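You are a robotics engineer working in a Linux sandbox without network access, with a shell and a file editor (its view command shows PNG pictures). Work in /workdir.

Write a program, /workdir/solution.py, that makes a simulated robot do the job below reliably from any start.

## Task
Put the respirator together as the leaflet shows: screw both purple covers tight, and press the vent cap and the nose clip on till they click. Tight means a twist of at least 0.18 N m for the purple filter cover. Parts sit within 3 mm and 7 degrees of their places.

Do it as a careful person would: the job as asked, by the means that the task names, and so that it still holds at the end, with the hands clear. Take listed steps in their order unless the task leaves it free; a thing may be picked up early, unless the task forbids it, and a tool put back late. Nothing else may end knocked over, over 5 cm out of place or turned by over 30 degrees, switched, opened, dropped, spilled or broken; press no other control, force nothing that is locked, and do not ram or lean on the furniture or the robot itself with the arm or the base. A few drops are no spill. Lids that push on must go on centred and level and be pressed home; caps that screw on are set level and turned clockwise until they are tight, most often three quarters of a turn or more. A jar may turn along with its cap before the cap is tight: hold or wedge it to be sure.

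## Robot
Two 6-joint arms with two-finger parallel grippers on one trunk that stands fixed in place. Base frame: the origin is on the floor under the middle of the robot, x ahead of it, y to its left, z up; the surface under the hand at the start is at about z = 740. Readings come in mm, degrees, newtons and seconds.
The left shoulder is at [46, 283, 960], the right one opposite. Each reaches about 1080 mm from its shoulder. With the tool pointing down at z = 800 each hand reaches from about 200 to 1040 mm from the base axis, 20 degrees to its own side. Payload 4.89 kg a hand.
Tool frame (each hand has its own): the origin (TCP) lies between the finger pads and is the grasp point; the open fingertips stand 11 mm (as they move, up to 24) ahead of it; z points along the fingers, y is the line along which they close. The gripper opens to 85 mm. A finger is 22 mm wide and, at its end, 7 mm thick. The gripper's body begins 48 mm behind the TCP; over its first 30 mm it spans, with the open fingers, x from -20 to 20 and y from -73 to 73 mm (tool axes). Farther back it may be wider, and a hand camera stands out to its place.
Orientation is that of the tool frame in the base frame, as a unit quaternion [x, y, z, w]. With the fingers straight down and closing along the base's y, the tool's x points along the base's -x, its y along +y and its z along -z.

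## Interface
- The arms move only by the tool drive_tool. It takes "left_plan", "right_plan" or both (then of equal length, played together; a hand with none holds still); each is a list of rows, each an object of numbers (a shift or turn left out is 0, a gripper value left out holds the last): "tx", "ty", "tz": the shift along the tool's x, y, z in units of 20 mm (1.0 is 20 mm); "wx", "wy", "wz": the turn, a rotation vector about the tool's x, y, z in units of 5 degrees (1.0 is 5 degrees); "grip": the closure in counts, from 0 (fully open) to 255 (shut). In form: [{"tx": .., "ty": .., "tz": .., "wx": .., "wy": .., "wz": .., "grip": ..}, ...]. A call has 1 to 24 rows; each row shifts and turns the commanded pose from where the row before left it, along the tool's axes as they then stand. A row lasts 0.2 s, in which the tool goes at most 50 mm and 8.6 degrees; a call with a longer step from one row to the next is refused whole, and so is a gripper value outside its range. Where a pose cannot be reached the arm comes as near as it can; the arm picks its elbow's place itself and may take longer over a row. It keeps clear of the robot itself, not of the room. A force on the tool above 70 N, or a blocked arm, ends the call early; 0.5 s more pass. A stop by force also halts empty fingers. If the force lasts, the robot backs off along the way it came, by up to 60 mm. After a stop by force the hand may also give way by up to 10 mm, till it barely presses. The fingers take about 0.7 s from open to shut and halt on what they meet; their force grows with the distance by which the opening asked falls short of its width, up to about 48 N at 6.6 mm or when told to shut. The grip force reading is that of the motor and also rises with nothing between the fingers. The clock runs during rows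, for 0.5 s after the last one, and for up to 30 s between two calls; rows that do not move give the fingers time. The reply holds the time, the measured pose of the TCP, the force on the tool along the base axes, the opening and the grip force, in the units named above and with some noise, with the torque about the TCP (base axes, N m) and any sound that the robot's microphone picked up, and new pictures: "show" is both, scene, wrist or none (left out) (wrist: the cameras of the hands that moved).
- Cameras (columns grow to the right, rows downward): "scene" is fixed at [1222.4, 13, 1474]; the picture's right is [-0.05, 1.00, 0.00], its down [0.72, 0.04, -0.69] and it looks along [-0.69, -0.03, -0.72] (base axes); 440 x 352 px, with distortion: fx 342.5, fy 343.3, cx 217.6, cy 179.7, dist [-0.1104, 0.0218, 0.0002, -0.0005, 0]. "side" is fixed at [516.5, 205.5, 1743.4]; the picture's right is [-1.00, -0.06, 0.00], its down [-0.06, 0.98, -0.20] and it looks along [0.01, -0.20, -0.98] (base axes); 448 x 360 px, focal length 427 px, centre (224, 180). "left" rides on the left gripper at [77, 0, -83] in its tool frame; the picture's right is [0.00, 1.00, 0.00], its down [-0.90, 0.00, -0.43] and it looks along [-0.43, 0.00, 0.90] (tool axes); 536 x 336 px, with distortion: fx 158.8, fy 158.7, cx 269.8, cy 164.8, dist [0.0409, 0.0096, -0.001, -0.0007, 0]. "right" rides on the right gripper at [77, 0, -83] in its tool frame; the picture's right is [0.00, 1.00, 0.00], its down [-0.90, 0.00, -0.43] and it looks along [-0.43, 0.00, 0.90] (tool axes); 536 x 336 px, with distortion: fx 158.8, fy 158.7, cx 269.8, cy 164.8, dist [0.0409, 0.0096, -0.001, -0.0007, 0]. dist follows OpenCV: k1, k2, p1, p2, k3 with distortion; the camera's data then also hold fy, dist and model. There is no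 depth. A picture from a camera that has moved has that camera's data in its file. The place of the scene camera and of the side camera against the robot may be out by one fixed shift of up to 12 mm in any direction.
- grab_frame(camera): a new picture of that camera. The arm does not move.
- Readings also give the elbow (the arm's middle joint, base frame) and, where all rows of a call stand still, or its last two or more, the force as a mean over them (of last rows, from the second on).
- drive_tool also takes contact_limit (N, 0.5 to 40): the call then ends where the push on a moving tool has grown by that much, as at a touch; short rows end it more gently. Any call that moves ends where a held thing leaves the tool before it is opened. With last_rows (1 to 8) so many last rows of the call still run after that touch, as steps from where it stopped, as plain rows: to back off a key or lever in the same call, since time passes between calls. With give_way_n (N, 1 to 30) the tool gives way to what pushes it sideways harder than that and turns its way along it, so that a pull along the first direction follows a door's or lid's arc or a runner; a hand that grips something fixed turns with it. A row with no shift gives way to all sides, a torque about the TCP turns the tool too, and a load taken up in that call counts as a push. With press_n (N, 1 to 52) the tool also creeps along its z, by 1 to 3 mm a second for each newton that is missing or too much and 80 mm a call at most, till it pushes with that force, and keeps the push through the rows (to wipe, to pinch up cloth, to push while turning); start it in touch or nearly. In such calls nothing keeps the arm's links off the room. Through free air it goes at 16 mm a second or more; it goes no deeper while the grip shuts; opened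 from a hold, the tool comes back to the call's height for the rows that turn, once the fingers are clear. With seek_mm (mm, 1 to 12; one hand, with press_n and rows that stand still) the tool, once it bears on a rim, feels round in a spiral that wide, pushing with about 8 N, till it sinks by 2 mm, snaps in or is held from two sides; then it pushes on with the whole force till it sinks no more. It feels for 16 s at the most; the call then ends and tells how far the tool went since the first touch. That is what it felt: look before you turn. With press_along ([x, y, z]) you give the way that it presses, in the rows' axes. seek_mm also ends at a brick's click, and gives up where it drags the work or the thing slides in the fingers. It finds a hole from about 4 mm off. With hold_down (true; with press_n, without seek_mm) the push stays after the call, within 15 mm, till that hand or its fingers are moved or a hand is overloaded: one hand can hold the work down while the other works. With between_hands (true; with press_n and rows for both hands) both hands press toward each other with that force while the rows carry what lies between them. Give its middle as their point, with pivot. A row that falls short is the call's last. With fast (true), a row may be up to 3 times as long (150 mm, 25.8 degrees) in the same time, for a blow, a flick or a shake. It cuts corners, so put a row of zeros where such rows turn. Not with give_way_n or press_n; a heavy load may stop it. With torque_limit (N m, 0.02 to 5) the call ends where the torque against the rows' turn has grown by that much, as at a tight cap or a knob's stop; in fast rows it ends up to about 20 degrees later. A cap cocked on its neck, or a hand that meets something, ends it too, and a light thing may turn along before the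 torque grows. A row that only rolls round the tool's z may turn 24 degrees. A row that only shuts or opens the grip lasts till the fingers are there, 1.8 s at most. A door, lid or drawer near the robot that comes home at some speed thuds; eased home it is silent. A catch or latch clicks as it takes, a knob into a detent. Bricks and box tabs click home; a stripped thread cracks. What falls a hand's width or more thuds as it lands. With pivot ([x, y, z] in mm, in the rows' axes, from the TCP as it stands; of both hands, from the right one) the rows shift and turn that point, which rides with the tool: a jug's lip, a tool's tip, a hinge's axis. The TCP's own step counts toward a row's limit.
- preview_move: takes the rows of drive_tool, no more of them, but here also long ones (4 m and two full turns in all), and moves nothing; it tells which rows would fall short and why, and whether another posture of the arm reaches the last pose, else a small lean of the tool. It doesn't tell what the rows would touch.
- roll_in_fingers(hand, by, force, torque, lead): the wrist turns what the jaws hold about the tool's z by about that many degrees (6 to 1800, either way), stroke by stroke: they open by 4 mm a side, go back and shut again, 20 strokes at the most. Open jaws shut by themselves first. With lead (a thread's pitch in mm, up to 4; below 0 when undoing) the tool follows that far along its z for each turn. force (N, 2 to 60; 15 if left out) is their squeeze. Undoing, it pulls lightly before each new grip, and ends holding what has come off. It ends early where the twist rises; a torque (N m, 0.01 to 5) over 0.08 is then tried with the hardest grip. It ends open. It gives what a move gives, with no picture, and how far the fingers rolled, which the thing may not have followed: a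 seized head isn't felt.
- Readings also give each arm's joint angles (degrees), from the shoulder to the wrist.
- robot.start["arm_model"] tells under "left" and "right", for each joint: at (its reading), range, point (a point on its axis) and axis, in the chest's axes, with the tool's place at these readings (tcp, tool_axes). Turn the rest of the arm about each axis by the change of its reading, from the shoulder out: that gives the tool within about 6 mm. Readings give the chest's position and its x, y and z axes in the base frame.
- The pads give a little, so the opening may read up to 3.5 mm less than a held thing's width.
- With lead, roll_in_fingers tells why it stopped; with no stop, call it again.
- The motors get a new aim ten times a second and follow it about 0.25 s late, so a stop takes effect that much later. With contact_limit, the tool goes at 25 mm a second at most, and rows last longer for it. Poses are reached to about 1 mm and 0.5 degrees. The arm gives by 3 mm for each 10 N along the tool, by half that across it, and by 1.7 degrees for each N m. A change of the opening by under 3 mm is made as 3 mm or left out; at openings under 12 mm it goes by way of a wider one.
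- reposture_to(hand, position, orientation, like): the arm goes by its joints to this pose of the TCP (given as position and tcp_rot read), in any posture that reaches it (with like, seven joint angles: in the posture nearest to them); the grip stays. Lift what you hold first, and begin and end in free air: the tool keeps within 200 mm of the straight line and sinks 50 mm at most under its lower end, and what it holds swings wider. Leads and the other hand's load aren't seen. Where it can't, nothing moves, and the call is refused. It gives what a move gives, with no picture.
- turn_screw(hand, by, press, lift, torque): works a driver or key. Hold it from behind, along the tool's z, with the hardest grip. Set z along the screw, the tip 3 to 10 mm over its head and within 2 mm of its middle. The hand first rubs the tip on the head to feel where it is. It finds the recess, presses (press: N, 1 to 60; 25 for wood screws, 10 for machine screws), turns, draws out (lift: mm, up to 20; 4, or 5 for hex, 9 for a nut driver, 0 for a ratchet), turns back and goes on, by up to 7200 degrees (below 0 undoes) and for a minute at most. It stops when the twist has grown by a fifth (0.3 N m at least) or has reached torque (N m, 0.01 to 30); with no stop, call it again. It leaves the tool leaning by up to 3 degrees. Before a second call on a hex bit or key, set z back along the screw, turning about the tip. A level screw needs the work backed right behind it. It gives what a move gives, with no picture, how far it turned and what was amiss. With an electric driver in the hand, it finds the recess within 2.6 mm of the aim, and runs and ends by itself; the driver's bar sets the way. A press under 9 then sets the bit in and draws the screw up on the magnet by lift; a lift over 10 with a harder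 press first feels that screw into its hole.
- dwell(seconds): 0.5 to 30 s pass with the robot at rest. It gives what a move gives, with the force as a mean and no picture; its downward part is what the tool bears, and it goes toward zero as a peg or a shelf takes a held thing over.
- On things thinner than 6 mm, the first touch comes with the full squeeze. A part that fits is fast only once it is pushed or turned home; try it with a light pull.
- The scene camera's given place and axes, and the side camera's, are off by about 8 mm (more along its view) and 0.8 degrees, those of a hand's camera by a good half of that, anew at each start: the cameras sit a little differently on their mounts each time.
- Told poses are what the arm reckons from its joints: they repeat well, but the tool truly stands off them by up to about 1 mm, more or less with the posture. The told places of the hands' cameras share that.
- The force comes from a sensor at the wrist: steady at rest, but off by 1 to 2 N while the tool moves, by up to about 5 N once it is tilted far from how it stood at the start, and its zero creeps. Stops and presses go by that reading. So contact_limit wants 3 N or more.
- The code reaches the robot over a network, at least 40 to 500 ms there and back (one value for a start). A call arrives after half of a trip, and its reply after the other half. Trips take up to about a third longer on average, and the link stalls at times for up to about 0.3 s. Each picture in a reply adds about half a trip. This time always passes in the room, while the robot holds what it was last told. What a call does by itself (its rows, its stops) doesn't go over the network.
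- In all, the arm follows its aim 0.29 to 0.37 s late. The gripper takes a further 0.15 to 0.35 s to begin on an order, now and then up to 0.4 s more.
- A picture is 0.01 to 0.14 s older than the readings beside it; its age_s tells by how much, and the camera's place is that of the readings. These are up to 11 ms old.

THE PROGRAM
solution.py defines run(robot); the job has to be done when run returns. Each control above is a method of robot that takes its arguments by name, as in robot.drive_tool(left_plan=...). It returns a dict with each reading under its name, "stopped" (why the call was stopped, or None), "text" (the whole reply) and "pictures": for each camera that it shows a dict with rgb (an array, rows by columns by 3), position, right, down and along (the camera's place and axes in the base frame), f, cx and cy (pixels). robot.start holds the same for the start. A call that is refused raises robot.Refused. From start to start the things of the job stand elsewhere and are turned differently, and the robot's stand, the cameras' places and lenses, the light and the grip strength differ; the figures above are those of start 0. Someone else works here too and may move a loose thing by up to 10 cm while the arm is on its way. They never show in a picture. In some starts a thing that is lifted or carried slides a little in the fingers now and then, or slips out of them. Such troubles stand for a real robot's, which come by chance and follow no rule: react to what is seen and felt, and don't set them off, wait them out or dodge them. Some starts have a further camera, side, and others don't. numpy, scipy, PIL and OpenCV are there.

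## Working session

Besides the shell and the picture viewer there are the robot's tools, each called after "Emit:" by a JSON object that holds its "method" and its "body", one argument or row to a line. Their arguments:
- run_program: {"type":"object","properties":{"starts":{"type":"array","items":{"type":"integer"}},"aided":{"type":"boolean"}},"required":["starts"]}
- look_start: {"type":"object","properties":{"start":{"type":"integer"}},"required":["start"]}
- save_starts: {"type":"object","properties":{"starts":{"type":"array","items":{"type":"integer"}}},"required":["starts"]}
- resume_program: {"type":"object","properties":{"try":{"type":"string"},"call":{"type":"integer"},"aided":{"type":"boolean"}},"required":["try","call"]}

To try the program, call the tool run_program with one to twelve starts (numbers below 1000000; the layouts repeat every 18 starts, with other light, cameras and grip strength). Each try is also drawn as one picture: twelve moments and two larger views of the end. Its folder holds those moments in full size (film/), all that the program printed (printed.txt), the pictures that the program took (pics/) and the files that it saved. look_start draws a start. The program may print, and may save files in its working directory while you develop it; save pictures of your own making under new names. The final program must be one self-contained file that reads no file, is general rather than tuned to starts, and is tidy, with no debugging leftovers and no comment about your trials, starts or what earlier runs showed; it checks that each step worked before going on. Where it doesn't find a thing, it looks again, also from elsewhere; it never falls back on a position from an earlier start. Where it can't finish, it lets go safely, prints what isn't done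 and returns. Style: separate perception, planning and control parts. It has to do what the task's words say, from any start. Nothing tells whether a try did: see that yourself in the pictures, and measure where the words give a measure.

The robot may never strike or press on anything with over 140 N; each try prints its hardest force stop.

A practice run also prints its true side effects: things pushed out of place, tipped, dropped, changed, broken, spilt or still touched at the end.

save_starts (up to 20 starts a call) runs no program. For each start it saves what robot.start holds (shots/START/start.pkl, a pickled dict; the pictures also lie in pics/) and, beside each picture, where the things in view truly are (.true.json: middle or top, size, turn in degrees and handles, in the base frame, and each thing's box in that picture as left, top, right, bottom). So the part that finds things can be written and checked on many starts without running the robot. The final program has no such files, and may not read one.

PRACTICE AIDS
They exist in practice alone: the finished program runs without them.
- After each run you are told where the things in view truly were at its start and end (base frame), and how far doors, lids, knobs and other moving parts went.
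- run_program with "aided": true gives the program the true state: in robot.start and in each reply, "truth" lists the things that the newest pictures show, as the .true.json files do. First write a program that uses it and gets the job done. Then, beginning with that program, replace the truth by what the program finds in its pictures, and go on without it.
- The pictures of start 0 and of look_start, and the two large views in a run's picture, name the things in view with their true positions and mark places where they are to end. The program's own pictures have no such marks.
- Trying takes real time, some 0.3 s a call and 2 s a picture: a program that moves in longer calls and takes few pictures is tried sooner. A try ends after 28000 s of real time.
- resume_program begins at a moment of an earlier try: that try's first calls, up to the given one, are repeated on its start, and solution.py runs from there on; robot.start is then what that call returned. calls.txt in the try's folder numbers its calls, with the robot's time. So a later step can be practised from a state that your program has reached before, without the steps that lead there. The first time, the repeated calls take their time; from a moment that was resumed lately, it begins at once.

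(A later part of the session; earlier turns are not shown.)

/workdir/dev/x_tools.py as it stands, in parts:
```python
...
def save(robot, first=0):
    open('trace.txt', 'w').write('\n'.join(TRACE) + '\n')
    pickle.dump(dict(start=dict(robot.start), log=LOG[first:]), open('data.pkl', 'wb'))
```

Emit:
{"method": "run_program", "body": {
  "starts": [7001,7002,7003,7004,7005,7006,7007,7008,7009,7010,7011,7012],
  "aided": false
}}

```text
start 7001: the program ran to its end; ended at 1078 s after 594 calls; force stops 0; side effects: none; picture: runs/068_start7001/film.png
truly, at the start (base frame, mm): respirator mask middle [752.0, -2.0, 789.0], turned -135.0 degrees; blue valve disc middle [649.0, 127.0, 754.0], turned 143.0 degrees; blue valve disc middle [576.0, -168.0, 754.0], turned -60.0 degrees; blue valve disc middle [502.0, -184.0, 754.0], turned 103.0 degrees; orange sealing ring middle [755.0, 206.0, 759.0], turned -135.0 degrees; grey filter cartridge middle [875.0, 342.0, 762.0], turned -163.0 degrees; white filter disc middle [851.0, 245.0, 759.0], turned -135.0 degrees; orange sealing ring middle [543.0, -6.0, 759.0], turned -135.0 degrees; grey filter cartridge middle [629.0, -120.0, 762.0], turned -158.0 degrees; white filter disc middle [504.0, -101.0, 759.0], turned -135.0 degrees; purple filter cover middle [945.0, 112.0, 769.0], turned -158.0 degrees; purple filter cover middle [548.0, -252.0, 769.0], turned -46.0 degrees; silver vent cap middle [840.0, 123.0, 759.0], turned -68.0 degrees; yellow nose clip middle [436.0, -127.0, 755.0], turned -90.0 degrees; teal project board middle [716.0, 33.0, 748.0], turned -135.0 degrees; leaflet middle [880.0, -240.0, 873.0], turned -139.0 degrees
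truly, at the end (base frame, mm): respirator mask middle [752.0, -2.0, 789.0], turned -136.0 degrees; blue valve disc middle [784.0, 31.0, 822.0], turned -56.0 degrees; blue valve disc middle [715.0, 35.0, 824.0], turned 113.0 degrees; orange sealing ring middle [718.0, -34.0, 819.0], turned -131.0 degrees; grey filter cartridge middle [785.0, 31.0, 835.0], turned -169.0 degrees; white filter disc middle [719.0, -33.0, 848.0], turned -134.0 degrees; orange sealing ring middle [785.0, 30.0, 819.0], turned -133.0 degrees; grey filter cartridge middle [719.0, -33.0, 835.0], turned -164.0 degrees; white filter disc middle [784.0, 32.0, 848.0], turned -143.0 degrees; purple filter cover middle [719.0, -34.0, 843.0], turned -179.0 degrees; purple filter cover middle [784.0, 31.0, 843.0], turned -64.0 degrees; silver vent cap middle [715.0, 35.0, 824.0], turned -68.0 degrees; yellow nose clip middle [784.0, -34.0, 817.0], turned -136.0 degrees

start 7002: the program ran to its end; ended at 1188 s after 616 calls; force stops 0; side effects: none; picture: runs/068_start7002/film.png
truly, at the start (base frame, mm): respirator mask middle [643.0, -133.0, 789.0], turned 138.0 degrees; blue valve disc middle [897.0, 109.0, 754.0], turned 109.0 degrees; blue valve disc middle [504.0, 35.0, 754.0], turned 28.0 degrees; blue valve disc middle [712.0, -4.0, 754.0], turned -107.0 degrees; orange sealing ring middle [649.0, 100.0, 759.0], turned -135.0 degrees; grey filter cartridge middle [806.0, 201.0, 762.0], turned -36.0 degrees; white filter disc middle [745.0, 139.0, 759.0], turned -135.0 degrees; orange sealing ring middle [437.0, -112.0, 759.0], turned -135.0 degrees; grey filter cartridge middle [340.0, -170.0, 762.0], turned 132.0 degrees; white filter disc middle [398.0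, -207.0, 759.0], turned -135.0 degrees; purple filter cover middle [813.0, 6.0, 769.0], turned 67.0 degrees; purple filter cover middle [489.0, -278.0, 769.0], turned -147.0 degrees; silver vent cap middle [773.0, -73.0, 759.0], turned 140.0 degrees; yellow nose clip middle [426.0, -339.0, 755.0], turned 155.0 degrees; leaflet middle [770.0, -317.0, 873.0], turned -133.0 degrees; teal project board middle [610.0, -73.0, 748.0], turned -135.0 degrees
truly, at the end (base frame, mm): respirator mask middle [643.0, -133.0, 789.0], turned 137.0 degrees; blue valve disc middle [678.0, -95.0, 824.0], turned 113.0 degrees; blue valve disc middle [609.0, -102.0, 822.0], turned 19.0 degrees; blue valve disc middle [676.0, -165.0, 822.0], turned -110.0 degrees; orange sealing ring middle [610.0, -102.0, 819.0], turned -134.0 degrees; grey filter cartridge middle [678.0, -165.0, 835.0], turned -43.0 degrees; white filter disc middle [609.0, -102.0, 848.0], turned -137.0 degrees; orange sealing ring middle [676.0, -165.0, 819.0], turned -136.0 degrees; grey filter cartridge middle [609.0, -102.0, 835.0], turned 134.0 degrees; white filter disc middle [677.0, -165.0, 848.0], turned -146.0 degrees; purple filter cover middle [609.0, -102.0, 843.0], turned 55.0 degrees; purple filter cover middle [677.0, -164.0, 843.0], turned -167.0 degrees; silver vent cap middle [678.0, -95.0, 824.0], turned 143.0 degrees; yellow nose clip middle [612.0, -167.0, 817.0], turned 138.0 degrees

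start 7003: the program ran to its end; ended at 1255 s after 734 calls; force stops 0; side effects: none; picture: runs/068_start7003/film.png
truly, at the start (base frame, mm): respirator mask middle [783.0, -42.0, 789.0], turned -115.0 degrees; blue valve disc middle [895.0, 31.0, 754.0], turned -107.0 degrees; blue valve disc middle [454.0, -58.0, 751.0], turned 72.0 degrees; blue valve disc middle [438.0, -153.0, 754.0], turned -154.0 degrees; orange sealing ring middle [755.0, 136.0, 759.0], turned -135.0 degrees; grey filter cartridge middle [639.0, -165.0, 762.0], turned -119.0 degrees; white filter disc middle [851.0, 175.0, 759.0], turned -135.0 degrees; orange sealing ring middle [543.0, -76.0, 759.0], turned -135.0 degrees; grey filter cartridge middle [710.0, -229.0, 762.0], turned 120.0 degrees; white filter disc middle [504.0, -172.0, 759.0], turned -135.0 degrees; purple filter cover middle [890.0, 259.0, 769.0], turned 175.0 degrees; purple filter cover middle [550.0, -320.0, 769.0], turned 10.0 degrees; silver vent cap middle [1018.0, 54.0, 759.0], turned -17.0 degrees; yellow nose clip middle [651.0, 47.0, 755.0], turned -62.0 degrees; teal project board middle [716.0, -37.0, 748.0], turned -135.0 degrees; leaflet middle [906.0, -268.0, 873.0], turned -134.0 degrees
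truly, at the end (base frame, mm): respirator mask middle [783.0, -42.0, 789.0], turned -115.0 degrees; blue valve disc middle [764.0, -83.0, 822.0], turned -106.0 degrees; blue valve disc middle [802.0, -1.0, 822.0], turned 77.0 degrees; blue valve disc middle [736.0, -20.0, 824.0], turned -156.0 degrees; orange sealing ring middle [763.0, -84.0, 819.0], turned -74.0 degrees; grey filter cartridge middle [765.0, -84.0, 835.0], turned -114.0 degrees; white filter disc middle [764.0, -83.0, 848.0], turned -94.0 degrees; orange sealing ring middle [802.0, -1.0, 819.0], turned 109.0 degrees; grey filter cartridge middle [803.0, 0.0, 835.0], turned 125.0 degrees; white filter disc middle [802.0, -1.0, 848.0], turned -140.0 degrees; purple filter cover middle [764.0, -84.0, 843.0], turned 170.0 degrees; purple filter cover middle [802.0, 0.0, 843.0], turned -7.0 degrees; silver vent cap middle [736.0, -20.0, 824.0], turned -32.0 degrees; yellow nose clip middle [825.0, -61.0, 817.0], turned -115.0 degrees

start 7004: the program ran to its end; ended at 1015 s after 643 calls; force stops 0; side effects: none; picture: runs/068_start7004/film.png
truly, at the start (base frame, mm): respirator mask middle [716.0, -37.0, 789.0], turned -135.0 degrees; blue valve disc middle [875.0, 40.0, 754.0], turned -134.0 degrees; blue valve disc middle [824.0, 3.0, 754.0], turned -4.0 degrees; blue valve disc middle [558.0, -271.0, 754.0], turned -50.0 degrees; orange sealing ring middle [720.0, 171.0, 759.0], turned -135.0 degrees; grey filter cartridge middle [614.0, 153.0, 762.0], turned 62.0 degrees; white filter disc middle [815.0, 210.0, 759.0], turned -135.0 degrees; orange sealing ring middle [508.0, -41.0, 759.0], turned -135.0 degrees; grey filter cartridge middle [658.0, -166.0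, 762.0], turned 152.0 degrees; white filter disc middle [469.0, -136.0, 759.0], turned -135.0 degrees; purple filter cover middle [784.0, 101.0, 769.0], turned 62.0 degrees; purple filter cover middle [419.0, -209.0, 769.0], turned -119.0 degrees; silver vent cap middle [985.0, 148.0, 759.0], turned 62.0 degrees; yellow nose clip middle [491.0, 37.0, 755.0], turned 59.0 degrees
truly, at the end (base frame, mm): respirator mask middle [716.0, -37.0, 789.0], turned -135.0 degrees; blue valve disc middle [748.0, -4.0, 822.0], turned -133.0 degrees; blue valve disc middle [683.0, -69.0, 822.0], turned -8.0 degrees; blue valve disc middle [679.0, 0.0, 824.0], turned -43.0 degrees; orange sealing ring middle [683.0, -70.0, 819.0], turned -135.0 degrees; grey filter cartridge middle [749.0, -4.0, 835.0], turned 57.0 degrees; white filter disc middle [683.0, -69.0, 848.0], turned -142.0 degrees; orange sealing ring middle [749.0, -4.0, 819.0], turned -137.0 degrees; grey filter cartridge middle [684.0, -69.0, 835.0], turned 157.0 degrees; white filter disc middle [748.0, -4.0, 848.0], turned -142.0 degrees; purple filter cover middle [683.0, -69.0, 843.0], turned 41.0 degrees; purple filter cover middle [748.0, -4.0, 843.0], turned -133.0 degrees; silver vent cap middle [679.0, 0.0, 824.0], turned 47.0 degrees; yellow nose clip middle [748.0, -69.0, 817.0], turned 45.0 degrees

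start 7005: the program ran to its end; ended at 448 s after 278 calls; force stops 0; side effects: none; picture: runs/068_start7005/film.png
truly, at the start (base frame, mm): respirator mask middle [681.0, -2.0, 789.0], turned -135.0 degrees; blue valve disc middle [602.0, 202.0, 754.0], turned 89.0 degrees; blue valve disc middle [709.0, 303.0, 754.0], turned -68.0 degrees; blue valve disc middle [774.0, 153.0, 754.0], turned -158.0 degrees; orange sealing ring middle [684.0, 206.0, 759.0], turned -135.0 degrees; grey filter cartridge middle [905.0, 102.0, 762.0], turned 41.0 degrees; white filter disc middle [780.0, 245.0, 759.0], turned -135.0 degrees; orange sealing ring middle [472.0, -6.0, 759.0], turned -135.0 degrees; grey filter cartridge middle [616.0, -156.0, 762.0], turned 8.0 degrees; white filter disc middle [433.0, -101.0, 759.0], turned -135.0 degrees; purple filter cover middle [886.0, 237.0, 769.0], turned 104.0 degrees; purple filter cover middle [469.0, -219.0, 769.0], turned -54.0 degrees; silver vent cap middle [790.0, 336.0, 759.0], turned -93.0 degrees; yellow nose clip middle [378.0, -121.0, 755.0], turned -23.0 degrees; teal project board middle [646.0, 33.0, 748.0], turned -135.0 degrees; leaflet middle [908.0, -134.0, 873.0], turned -127.0 degrees
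truly, at the end (base frame, mm): respirator mask middle [681.0, -2.0, 789.0], turned -135.0 degrees; blue valve disc middle [648.0, -34.0, 822.0], turned 94.0 degrees; blue valve disc middle [644.0, 34.0, 824.0], turned -71.0 degrees; blue valve disc middle [713.0, 30.0, 822.0], turned -161.0 degrees; orange sealing ring middle [649.0, -36.0, 819.0], turned -135.0 degrees; grey filter cartridge middle [905.0, 102.0, 762.0], turned 41.0 degrees; white filter disc middle [780.0, 245.0, 759.0], turned -135.0 degrees; orange sealing ring middle [830.0, -76.0, 760.0], turned -77.0 degrees; grey filter cartridge middle [616.0, -156.0, 762.0], turned 8.0 degrees; white filter disc middle [433.0, -101.0, 759.0], turned -135.0 degrees; purple filter cover middle [886.0, 237.0, 769.0], turned 104.0 degrees; purple filter cover middle [469.0, -219.0, 769.0], turned -54.0 degrees; silver vent cap middle [790.0, 336.0, 759.0], turned -93.0 degrees; yellow nose clip middle [378.0, -121.0, 755.0], turned -23.0 degrees
Stopped: the sealing ring can't be reached. Not done: sealing ring (second cup), nose clip (nose), vent cap (vent), filter cartridge (first cup), filter cartridge (second cup), filter disc (first cup), filter disc (second cup), filter cover (first cup), filter cover (second cup).

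start 7006: the program ran to its end; ended at 1041 s after 586 calls; force stops 2, the hardest at 70 N; side effects: none; picture: runs/068_start7006/film.png
truly, at the start (base frame, mm): respirator mask middle [681.0, -73.0, 789.0], turned -135.0 degrees; blue valve disc middle [595.0, 59.0, 754.0], turned 44.0 degrees; blue valve disc middle [821.0, -22.0, 754.0], turned 53.0 degrees; blue valve disc middle [433.0, -275.0, 754.0], turned -126.0 degrees; orange sealing ring middle [684.0, 136.0, 759.0], turned -135.0 degrees; grey filter cartridge middle [704.0, 227.0, 762.0], turned -108.0 degrees; white filter disc middle [780.0, 175.0, 759.0], turned -135.0 degrees; orange sealing ring middle [472.0, -76.0, 759.0], turned -135.0 degrees; grey filter cartridge middle [354.0, -124.0, 762.0], turned -121.0 degrees; white filter disc middle [433.0, -172.0, 759.0], turned -135.0 degrees; purple filter cover middle [551.0, -21.0, 769.0], turned 130.0 degrees; purple filter cover middle [554.0, -162.0, 769.0], turned -17.0 degrees; silver vent cap middle [928.0, 63.0, 759.0], turned -166.0 degrees; yellow nose clip middle [557.0, -322.0, 755.0], turned -52.0 degrees; leaflet middle [898.0, -209.0, 873.0], turned -138.0 degrees; teal project board middle [646.0, -37.0, 748.0], turned -135.0 degrees
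truly, at the end (base frame, mm): respirator mask middle [681.0, -73.0, 789.0], turned -136.0 degrees; blue valve disc middle [648.0, -105.0, 822.0], turned 42.0 degrees; blue valve disc middle [714.0, -40.0, 822.0], turned 55.0 degrees; blue valve disc middle [644.0, -35.0, 824.0], turned -121.0 degrees; orange sealing ring middle [648.0, -106.0, 819.0], turned -139.0 degrees; grey filter cartridge middle [714.0, -41.0, 835.0], turned -105.0 degrees; white filter disc middle [648.0, -105.0, 848.0], turned -140.0 degrees; orange sealing ring middle [713.0, -40.0, 819.0], turned -133.0 degrees; grey filter cartridge middle [649.0, -105.0, 835.0], turned -126.0 degrees; white filter disc middle [713.0, -40.0, 848.0], turned -129.0 degrees; purple filter cover middle [648.0, -105.0, 843.0], turned 110.0 degrees; purple filter cover middle [714.0, -41.0, 843.0], turned -25.0 degrees; silver vent cap middle [644.0, -36.0, 824.0], turned 168.0 degrees; yellow nose clip middle [713.0, -106.0, 817.0], turned -135.0 degrees

start 7007: the program ran to its end; ended at 985 s after 596 calls; force stops 0; side effects: none; picture: runs/068_start7007/film.png
truly, at the start (base frame, mm): respirator mask middle [746.0, -33.0, 789.0], turned 130.0 degrees; blue valve disc middle [617.0, 88.0, 754.0], turned -154.0 degrees; blue valve disc middle [744.0, 276.0, 754.0], turned -118.0 degrees; blue valve disc middle [559.0, -101.0, 754.0], turned 151.0 degrees; orange sealing ring middle [720.0, 171.0, 759.0], turned -135.0 degrees; grey filter cartridge middle [791.0, 100.0, 762.0], turned -135.0 degrees; white filter disc middle [815.0, 210.0, 759.0], turned -135.0 degrees; orange sealing ring middle [508.0, -41.0, 759.0], turned -135.0 degrees; grey filter cartridge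 middle [617.0, -156.0, 762.0], turned -172.0 degrees; white filter disc middle [469.0, -136.0, 759.0], turned -135.0 degrees; purple filter cover middle [932.0, 105.0, 769.0], turned -31.0 degrees; purple filter cover middle [531.0, -295.0, 769.0], turned 29.0 degrees; silver vent cap middle [667.0, 213.0, 759.0], turned -176.0 degrees; yellow nose clip middle [592.0, -228.0, 755.0], turned 164.0 degrees; teal project board middle [681.0, -2.0, 748.0], turned -135.0 degrees; leaflet middle [920.0, -173.0, 873.0], turned -132.0 degrees
truly, at the end (base frame, mm): respirator mask middle [745.0, -33.0, 789.0], turned 129.0 degrees; blue valve disc middle [716.0, 3.0, 822.0], turned -157.0 degrees; blue valve disc middle [785.0, 0.0, 824.0], turned -119.0 degrees; blue valve disc middle [774.0, -69.0, 822.0], turned 151.0 degrees; orange sealing ring middle [717.0, 3.0, 819.0], turned -137.0 degrees; grey filter cartridge middle [717.0, 2.0, 835.0], turned -136.0 degrees; white filter disc middle [717.0, 3.0, 848.0], turned -132.0 degrees; orange sealing ring middle [774.0, -69.0, 819.0], turned -128.0 degrees; grey filter cartridge middle [775.0, -69.0, 835.0], turned -179.0 degrees; white filter disc middle [774.0, -68.0, 848.0], turned -133.0 degrees; purple filter cover middle [716.0, 2.0, 843.0], turned -60.0 degrees; purple filter cover middle [774.0, -69.0, 843.0], turned 15.0 degrees; silver vent cap middle [785.0, 0.0, 824.0], turned -172.0 degrees; yellow nose clip middle [710.0, -62.0, 817.0], turned 129.0 degrees

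start 7008: the program ran to its end; ended at 931 s after 561 calls; force stops 0; side effects: none; picture: runs/068_start7008/film.png
truly, at the start (base frame, mm): respirator mask middle [725.0, -64.0, 789.0], turned 50.0 degrees; blue valve disc middle [831.0, 306.0, 754.0], turned -111.0 degrees; blue valve disc middle [542.0, 16.0, 754.0], turned 120.0 degrees; blue valve disc middle [651.0, 109.0, 754.0], turned 66.0 degrees; orange sealing ring middle [720.0, 171.0, 759.0], turned -135.0 degrees; grey filter cartridge middle [901.0, 221.0, 762.0], turned 39.0 degrees; white filter disc middle [815.0, 210.0, 759.0], turned -135.0 degrees; orange sealing ring middle [508.0, -41.0, 759.0], turned -135.0 degrees; grey filter cartridge middle [832.0, 72.0, 762.0], turned 172.0 degrees; white filter disc middle [469.0, -136.0, 759.0], turned -135.0 degrees; purple filter cover middle [972.0, 90.0, 769.0], turned 164.0 degrees; purple filter cover middle [507.0, -264.0, 769.0], turned -153.0 degrees; silver vent cap middle [766.0, 255.0, 759.0], turned 26.0 degrees; yellow nose clip middle [404.0, -184.0, 755.0], turned 130.0 degrees; leaflet middle [894.0, -234.0, 873.0], turned -132.0 degrees; teal project board middle [681.0, -2.0, 748.0], turned -135.0 degrees
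truly, at the end (base frame, mm): respirator mask middle [723.0, -64.0, 789.0], turned 50.0 degrees; blue valve disc middle [762.0, -97.0, 824.0], turned -108.0 degrees; blue valve disc middle [752.0, -29.0, 822.0], turned 114.0 degrees; blue valve disc middle [693.0, -99.0, 822.0], turned 86.0 degrees; orange sealing ring middle [751.0, -29.0, 819.0], turned -130.0 degrees; grey filter cartridge middle [693.0, -100.0, 835.0], turned 38.0 degrees; white filter disc middle [753.0, -29.0, 848.0], turned -135.0 degrees; orange sealing ring middle [692.0, -99.0, 819.0], turned -134.0 degrees; grey filter cartridge middle [753.0, -29.0, 835.0], turned 171.0 degrees; white filter disc middle [693.0, -98.0, 848.0], turned -136.0 degrees; purple filter cover middle [693.0, -99.0, 843.0], turned 114.0 degrees; purple filter cover middle [752.0, -29.0, 843.0], turned -166.0 degrees; silver vent cap middle [763.0, -97.0, 824.0], turned 22.0 degrees; yellow nose clip middle [687.0, -35.0, 817.0], turned 50.0 degrees

start 7009: the program ran to its end; ended at 1021 s after 614 calls; force stops 0; side effects: none; picture: runs/068_start7009/film.png
truly, at the start (base frame, mm): respirator mask middle [681.0, -2.0, 789.0], turned -135.0 degrees; blue valve disc middle [900.0, 237.0, 754.0], turned 41.0 degrees; blue valve disc middle [392.0, -28.0, 754.0], turned -59.0 degrees; blue valve disc middle [539.0, 98.0, 754.0], turned 49.0 degrees; orange sealing ring middle [684.0, 206.0, 759.0], turned -135.0 degrees; grey filter cartridge middle [748.0, 156.0, 762.0], turned 162.0 degrees; white filter disc middle [780.0, 245.0, 759.0], turned -135.0 degrees; orange sealing ring middle [472.0, -6.0, 759.0], turned -135.0 degrees; grey filter cartridge middle [472.0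, -239.0, 762.0], turned -146.0 degrees; white filter disc middle [433.0, -101.0, 759.0], turned -135.0 degrees; purple filter cover middle [595.0, 128.0, 769.0], turned -142.0 degrees; purple filter cover middle [382.0, -165.0, 769.0], turned 49.0 degrees; silver vent cap middle [710.0, 296.0, 759.0], turned 133.0 degrees; yellow nose clip middle [598.0, -191.0, 755.0], turned -20.0 degrees; leaflet middle [853.0, -197.0, 873.0], turned -132.0 degrees; teal project board middle [646.0, 33.0, 748.0], turned -135.0 degrees
truly, at the end (base frame, mm): respirator mask middle [679.0, -4.0, 789.0], turned -136.0 degrees; blue valve disc middle [712.0, 28.0, 822.0], turned 37.0 degrees; blue valve disc middle [643.0, 33.0, 824.0], turned -70.0 degrees; blue valve disc middle [646.0, -36.0, 822.0], turned 41.0 degrees; orange sealing ring middle [645.0, -37.0, 819.0], turned -103.0 degrees; grey filter cartridge middle [646.0, -37.0, 835.0], turned 156.0 degrees; white filter disc middle [646.0, -36.0, 848.0], turned -143.0 degrees; orange sealing ring middle [713.0, 28.0, 819.0], turned -134.0 degrees; grey filter cartridge middle [713.0, 28.0, 835.0], turned -154.0 degrees; white filter disc middle [713.0, 27.0, 848.0], turned -144.0 degrees; purple filter cover middle [646.0, -36.0, 843.0], turned -151.0 degrees; purple filter cover middle [712.0, 28.0, 843.0], turned 42.0 degrees; silver vent cap middle [643.0, 33.0, 824.0], turned 137.0 degrees; yellow nose clip middle [711.0, -37.0, 817.0], turned 44.0 degrees

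start 7010: the program ran to its end; ended at 1026 s after 614 calls; force stops 0; side effects: none; picture: runs/068_start7010/film.png
truly, at the start (base frame, mm): respirator mask middle [710.0, -111.0, 789.0], turned -135.0 degrees; blue valve disc middle [713.0, 188.0, 754.0], turned 141.0 degrees; blue valve disc middle [493.0, -18.0, 752.0], turned -119.0 degrees; blue valve disc middle [400.0, -168.0, 754.0], turned 145.0 degrees; orange sealing ring middle [713.0, 97.0, 759.0], turned -135.0 degrees; grey filter cartridge middle [849.0, -63.0, 762.0], turned -46.0 degrees; white filter disc middle [809.0, 137.0, 759.0], turned -135.0 degrees; orange sealing ring middle [502.0, -115.0, 759.0], turned -135.0 degrees; grey filter cartridge middle [614.0, -256.0, 762.0], turned 28.0 degrees; white filter disc middle [463.0, -211.0, 759.0], turned -135.0 degrees; purple filter cover middle [769.0, 25.0, 769.0], turned 65.0 degrees; purple filter cover middle [383.0, -261.0, 769.0], turned -43.0 degrees; silver vent cap middle [658.0, 17.0, 759.0], turned 166.0 degrees; yellow nose clip middle [562.0, -56.0, 755.0], turned 43.0 degrees; teal project board middle [675.0, -76.0, 748.0], turned -135.0 degrees; leaflet middle [875.0, -320.0, 873.0], turned -130.0 degrees
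truly, at the end (base frame, mm): respirator mask middle [711.0, -111.0, 789.0], turned -135.0 degrees; blue valve disc middle [674.0, -74.0, 824.0], turned 140.0 degrees; blue valve disc middle [743.0, -78.0, 822.0], turned 151.0 degrees; orange sealing ring middle [680.0, -143.0, 819.0], turned -138.0 degrees; grey filter cartridge middle [680.0, -143.0, 835.0], turned -46.0 degrees; white filter disc middle [678.0, -144.0, 848.0], turned -127.0 degrees; orange sealing ring middle [743.0, -78.0, 819.0], turned -138.0 degrees; grey filter cartridge middle [744.0, -78.0, 835.0], turned 28.0 degrees; white filter disc middle [744.0, -77.0, 848.0], turned -141.0 degrees; purple filter cover middle [678.0, -143.0, 843.0], turned 57.0 degrees; purple filter cover middle [743.0, -78.0, 843.0], turned -50.0 degrees; silver vent cap middle [674.0, -74.0, 824.0], turned -163.0 degrees; yellow nose clip middle [743.0, -143.0, 817.0], turned 45.0 degrees

start 7011: the program ran to its end; ended at 1073 s after 586 calls; force stops 0; side effects: none; picture: runs/068_start7011/film.png
truly, at the start (base frame, mm): respirator mask middle [752.0, -144.0, 789.0], turned -135.0 degrees; blue valve disc middle [890.0, 165.0, 754.0], turned -112.0 degrees; blue valve disc middle [827.0, 163.0, 754.0], turned 148.0 degrees; blue valve disc middle [723.0, 12.0, 754.0], turned -150.0 degrees; orange sealing ring middle [755.0, 65.0, 759.0], turned -135.0 degrees; grey filter cartridge middle [826.0, -6.0, 762.0], turned -135.0 degrees; white filter disc middle [851.0, 104.0, 759.0], turned -135.0 degrees; orange sealing ring middle [543.0, -147.0, 759.0], turned -135.0 degrees; grey filter cartridge middle [595.0, -213.0, 762.0], turned -92.0 degrees; white filter disc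 middle [504.0, -243.0, 759.0], turned -135.0 degrees; purple filter cover middle [977.0, 10.0, 769.0], turned -59.0 degrees; purple filter cover middle [438.0, -301.0, 769.0], turned 12.0 degrees; silver vent cap middle [658.0, 59.0, 759.0], turned -71.0 degrees; yellow nose clip middle [532.0, -394.0, 755.0], turned 97.0 degrees; teal project board middle [716.0, -108.0, 748.0], turned -135.0 degrees; leaflet middle [985.0, -251.0, 873.0], turned -140.0 degrees
truly, at the end (base frame, mm): respirator mask middle [750.0, -144.0, 789.0], turned -136.0 degrees; blue valve disc middle [713.0, -108.0, 824.0], turned -117.0 degrees; blue valve disc middle [782.0, -112.0, 822.0], turned 141.0 degrees; blue valve disc middle [717.0, -177.0, 822.0], turned -97.0 degrees; orange sealing ring middle [718.0, -176.0, 819.0], turned -80.0 degrees; grey filter cartridge middle [718.0, -176.0, 835.0], turned -136.0 degrees; white filter disc middle [718.0, -176.0, 848.0], turned -122.0 degrees; orange sealing ring middle [782.0, -113.0, 819.0], turned -136.0 degrees; grey filter cartridge middle [784.0, -112.0, 835.0], turned -92.0 degrees; white filter disc middle [783.0, -111.0, 848.0], turned -131.0 degrees; purple filter cover middle [717.0, -177.0, 843.0], turned -83.0 degrees; purple filter cover middle [783.0, -112.0, 843.0], turned 3.0 degrees; silver vent cap middle [713.0, -107.0, 824.0], turned -16.0 degrees; yellow nose clip middle [782.0, -177.0, 817.0], turned 45.0 degrees

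start 7012: the program ran to its end; ended at 1086 s after 649 calls; force stops 2, the hardest at 70 N; side effects: none; picture: runs/068_start7012/film.png
truly, at the start (base frame, mm): respirator mask middle [716.0, -37.0, 789.0], turned -135.0 degrees; blue valve disc middle [433.0, -63.0, 754.0], turned 96.0 degrees; blue valve disc middle [635.0, -256.0, 754.0], turned 48.0 degrees; blue valve disc middle [565.0, 125.0, 751.0], turned 63.0 degrees; orange sealing ring middle [720.0, 171.0, 759.0], turned -135.0 degrees; grey filter cartridge middle [660.0, 110.0, 762.0], turned -175.0 degrees; white filter disc middle [815.0, 210.0, 759.0], turned -135.0 degrees; orange sealing ring middle [508.0, -41.0, 759.0], turned -135.0 degrees; grey filter cartridge middle [658.0, -170.0, 762.0], turned 33.0 degrees; white filter disc middle [469.0, -136.0, 759.0], turned -135.0 degrees; purple filter cover middle [983.0, 170.0, 769.0], turned -108.0 degrees; purple filter cover middle [477.0, -237.0, 769.0], turned -53.0 degrees; silver vent cap middle [769.0, 99.0, 759.0], turned 94.0 degrees; yellow nose clip middle [538.0, -156.0, 755.0], turned -13.0 degrees; leaflet middle [857.0, -256.0, 873.0], turned -137.0 degrees
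truly, at the end (base frame, mm): respirator mask middle [711.0, -42.0, 789.0], turned -137.0 degrees; blue valve disc middle [677.0, -73.0, 822.0], turned 91.0 degrees; blue valve disc middle [676.0, -3.0, 824.0], turned 35.0 degrees; blue valve disc middle [744.0, -11.0, 822.0], turned 65.0 degrees; orange sealing ring middle [678.0, -73.0, 819.0], turned -134.0 degrees; grey filter cartridge middle [677.0, -74.0, 835.0], turned 178.0 degrees; white filter disc middle [677.0, -73.0, 848.0], turned -132.0 degrees; orange sealing ring middle [745.0, -9.0, 819.0], turned -136.0 degrees; grey filter cartridge middle [745.0, -10.0, 835.0], turned 23.0 degrees; white filter disc middle [744.0, -11.0, 848.0], turned -131.0 degrees; purple filter cover middle [677.0, -73.0, 843.0], turned -155.0 degrees; purple filter cover middle [745.0, -11.0, 843.0], turned -63.0 degrees; silver vent cap middle [675.0, -3.0, 824.0], turned 97.0 degrees; yellow nose clip middle [742.0, -76.0, 817.0], turned 42.0 degrees
```

```bash
cd /workdir; md5sum solution.py keep/solution_068.py; ls runs/068_start7005 | head; ls runs/068_start7005/pics | wc -l; ls runs/068_start7005/pics | tail -4; grep -a -i -c 'left the\|thud' runs/068_start70*/calls.txt | tr '\n' ' '; head -c 600 $(ls runs/068_start7005/pics/*.json | tail -1)
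```

```text
281e7220e996b0b022e7603da9c04470  solution.py
281e7220e996b0b022e7603da9c04470  keep/solution_068.py
calls.txt
film
film.png
pics
printed.txt
solution.py
136
309_right.json
309_right.png
314_right.json
314_right.png
runs/068_start7001/calls.txt:0 runs/068_start7002/calls.txt:0 runs/068_start7003/calls.txt:0 runs/068_start7004/calls.txt:0 runs/068_start7005/calls.txt:0 runs/068_start7006/calls.txt:0 runs/068_start7007/calls.txt:0 runs/068_start7008/calls.txt:0 runs/068_start7009/calls.txt:0 runs/068_start7010/calls.txt:0 runs/068_start7011/calls.txt:0 runs/068_start7012/calls.txt:0 {"position": [823.7, -79.7, 1004.4], "right": [-0.9661, 0.258, -0.0011], "down": [0.2331, 0.8746, 0.4251], "along": [0.1107, 0.4104, -0.9051], "f": 158.8, "cx": 269.8, "cy": 164.8, "fy": 158.7, "dist": [0.0409, 0.0096, -0.001, -0.0007, 0], "model": "radial", "age_s": 0.024}
```

View /workdir/runs/068_start7005/film.png

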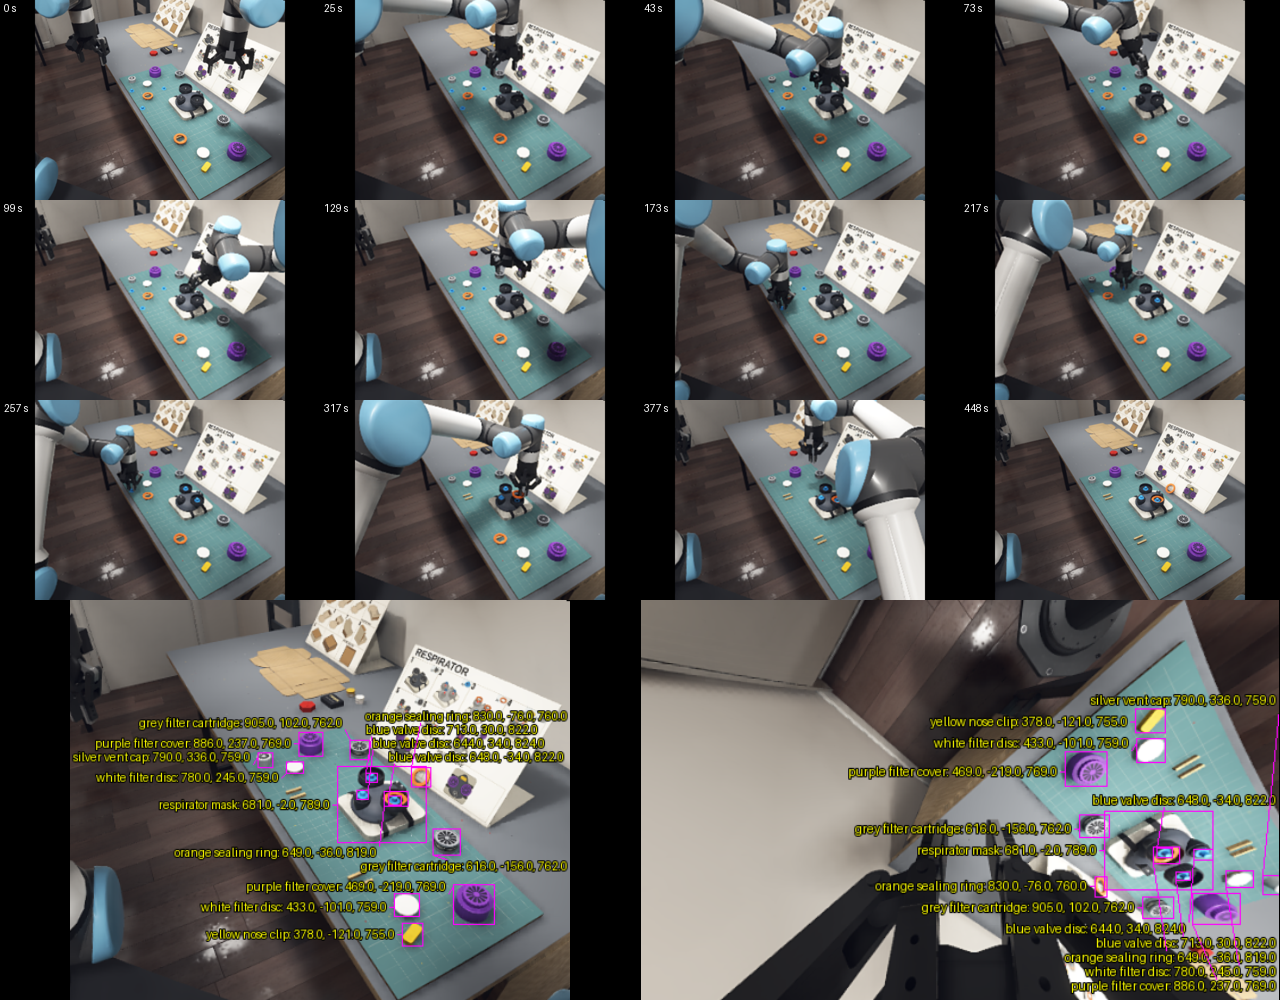

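```bash
cd /workdir; md5sum solution.py keep/solution_068.py; wc -l solution.py; ls runs | tail -15; ls runs/068_start7001 runs/068_start7001/pics | head -120; cat runs/068_start7001/printed.txt | head -60
```

```text
281e7220e996b0b022e7603da9c04470  solution.py
281e7220e996b0b022e7603da9c04470  keep/solution_068.py
1605 solution.py
067_start17
067_start5
067_start8
068_start7001
068_start7002
068_start7003
068_start7004
068_start7005
068_start7006
068_start7007
068_start7008
068_start7009
068_start7010
068_start7011
068_start7012
runs/068_start7001:
calls.txt
film
film.png
pics
printed.txt
solution.py

runs/068_start7001/pics:
000_left.json
000_left.png
000_right.json
000_right.png
000_scene.json
000_scene.png
000_side.json
000_side.png
005_right.json
005_right.png
008_right.json
008_right.png
012_right.json
012_right.png
018_left.json
018_left.png
021_left.json
021_left.png
025_left.json
025_left.png
029_left.json
029_left.png
033_left.json
033_left.png
036_left.json
036_left.png
040_left.json
040_left.png
043_left.json
043_left.png
047_left.json
047_left.png
050_left.json
050_left.png
054_left.json
054_left.png
057_left.json
057_left.png
061_left.json
061_left.png
064_left.json
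064_left.png
070_right.json
070_right.png
074_right.json
074_right.png
077_right.json
077_right.png
081_right.json
081_right.png
084_right.json
084_right.png
088_right.json
088_right.png
091_right.json
091_right.png
095_right.json
095_right.png
098_right.json
098_right.png
102_right.json
102_right.png
105_right.json
105_right.png
111_left.json
111_left.png
116_left.json
116_left.png
129_left.json
129_left.png
132_left.json
132_left.png
146_left.json
146_left.png
151_right.json
151_right.png
155_right.json
155_right.png
166_right.json
166_right.png
170_right.json
170_right.png
181_right.json
181_right.png
184_right.json
184_right.png
189_right.json
189_right.png
201_right.json
201_right.png
204_right.json
204_right.png
218_right.json
218_right.png
223_left.json
223_left.png
227_left.json
227_left.png
237_left.json
237_left.png
240_left.json
240_left.png
254_left.json
254_left.png
258_right.json
258_right.png
263_right.json
263_right.png
273_right.json
273_right.png
277_right.json
```

```bash
cd /workdir; ls runs/068_start7010/pics | grep png | tr '\n' ' '; echo; cat runs/068_start7010/printed.txt | head -60; echo; cat runs/068_start7005/printed.txt | tail -20; grep -n "open(\|np.load\|pickle\|imread\|imwrite\|truth" solution.py
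```

```text
000_left.png 000_right.png 000_scene.png 000_side.png 005_right.png 008_right.png 012_right.png 017_left.png 020_left.png 024_left.png 028_left.png 032_left.png 035_left.png 039_left.png 042_left.png 046_left.png 049_left.png 053_left.png 056_left.png 060_left.png 063_left.png 068_right.png 072_right.png 075_right.png 079_right.png 082_right.png 086_right.png 089_right.png 093_right.png 096_right.png 100_right.png 103_right.png 107_right.png 111_right.png 115_right.png 125_right.png 128_right.png 142_right.png 147_left.png 151_left.png 156_right.png 160_right.png 172_right.png 176_right.png 189_right.png 194_left.png 197_left.png 200_left.png 205_left.png 214_left.png 218_left.png 230_left.png 233_left.png 237_left.png 249_left.png 252_left.png 265_left.png 270_right.png 274_right.png 286_right.png 289_right.png 303_right.png 306_right.png 310_right.png 320_right.png 323_right.png 338_right.png 342_left.png 346_left.png 357_left.png 360_left.png 375_left.png 379_right.png 383_right.png 395_right.png 398_right.png 409_right.png 413_right.png 417_right.png 426_right.png 429_right.png 443_right.png 446_right.png 449_right.png 452_right.png 477_right.png 481_left.png 486_left.png 495_left.png 498_left.png 509_left.png 513_right.png 517_right.png 528_right.png 531_right.png 544_right.png 548_left.png 552_left.png 562_left.png 565_left.png 600_left.png 605_right.png 609_right.png 620_right.png 623_right.png 664_right.png 

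Stopped: the sealing ring can't be reached. Not done: sealing ring (second cup), nose clip (nose), vent cap (vent), filter cartridge (first cup), filter cartridge (second cup), filter disc (first cup), filter disc (second cup), filter cover (first cup), filter cover (second cup).
```

```bash
cd /workdir; python3 - <<'E'
from PIL import Image, ImageDraw
def sheet(run, names, out):
    ims=[Image.open(f'runs/{run}/pics/{n}.png').convert('RGB') for n in names]
    w,h=ims[0].size
    S=Image.new('RGB',(w*3,h*((len(ims)+2)//3)))
    for i,(im,n) in enumerate(zip(ims,names)):
        ImageDraw.Draw(im).text((4,4),run+' '+n,fill=(255,255,0))
        S.paste(im,((i%3)*w,(i//3)*h))
    S.save(out)
sheet('068_start7001',['146_left','181_right','184_right','218_right','254_left','273_right'],'/tmp/v7001.png')
sheet('068_start7010',['142_right','189_right','230_left','265_left','303_right','338_right'],'/tmp/v7010.png')
E
```

```text
(no output)
```

View /tmp/v7001.png

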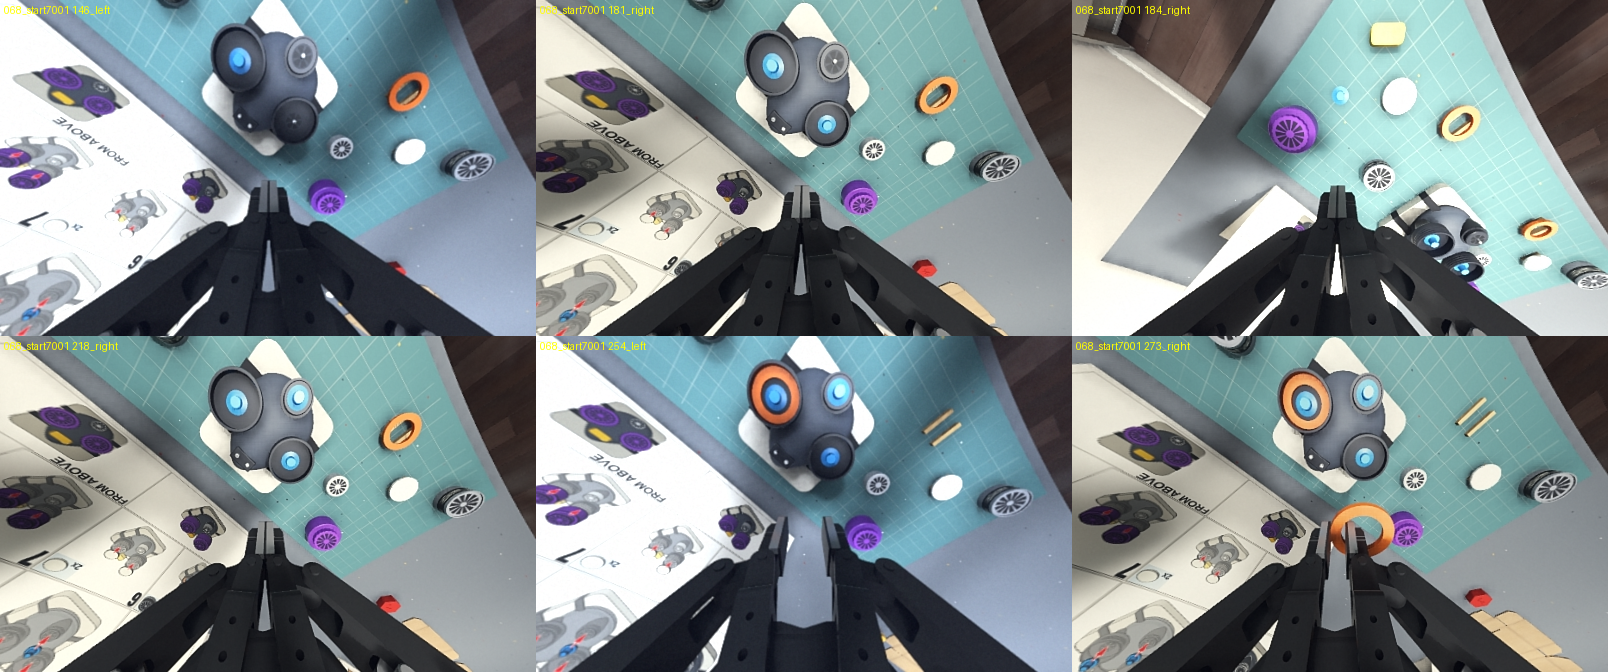

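View /tmp/v7010.png

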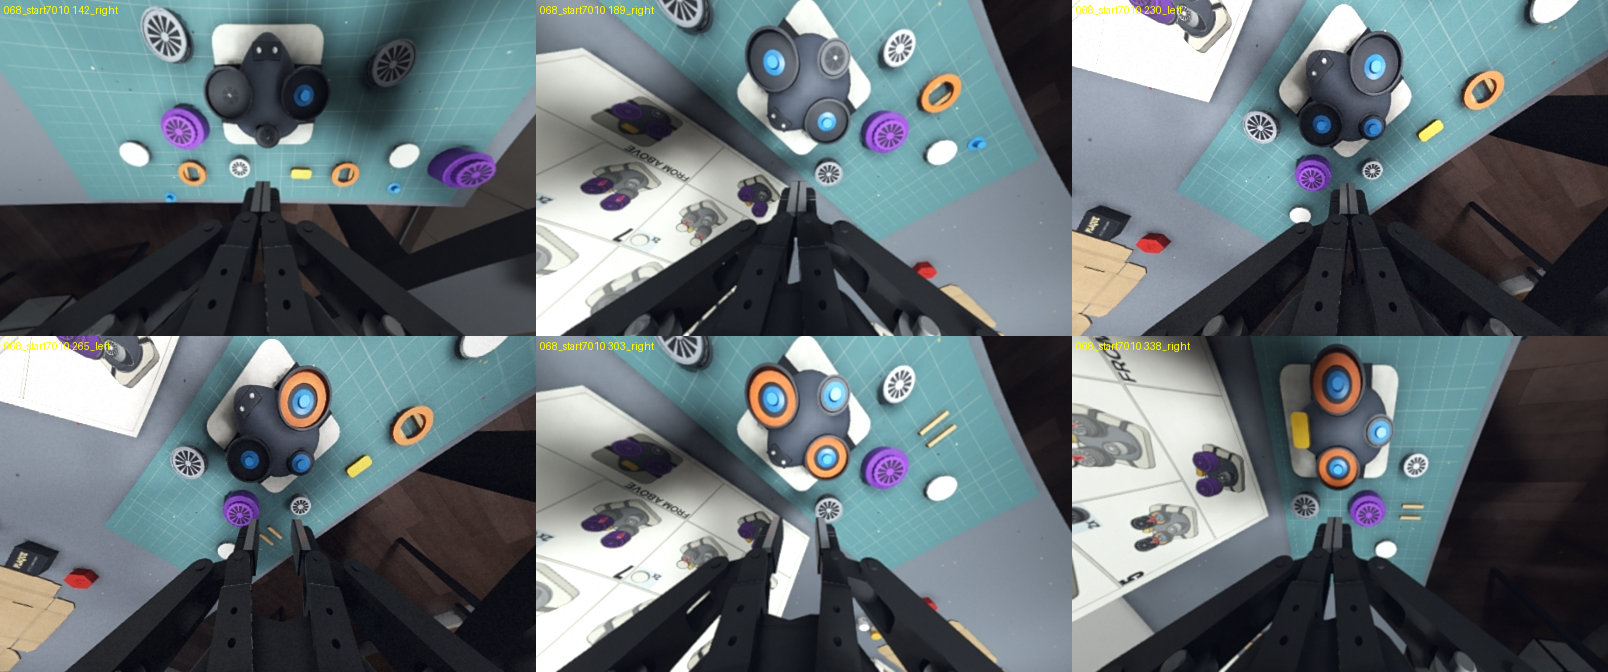

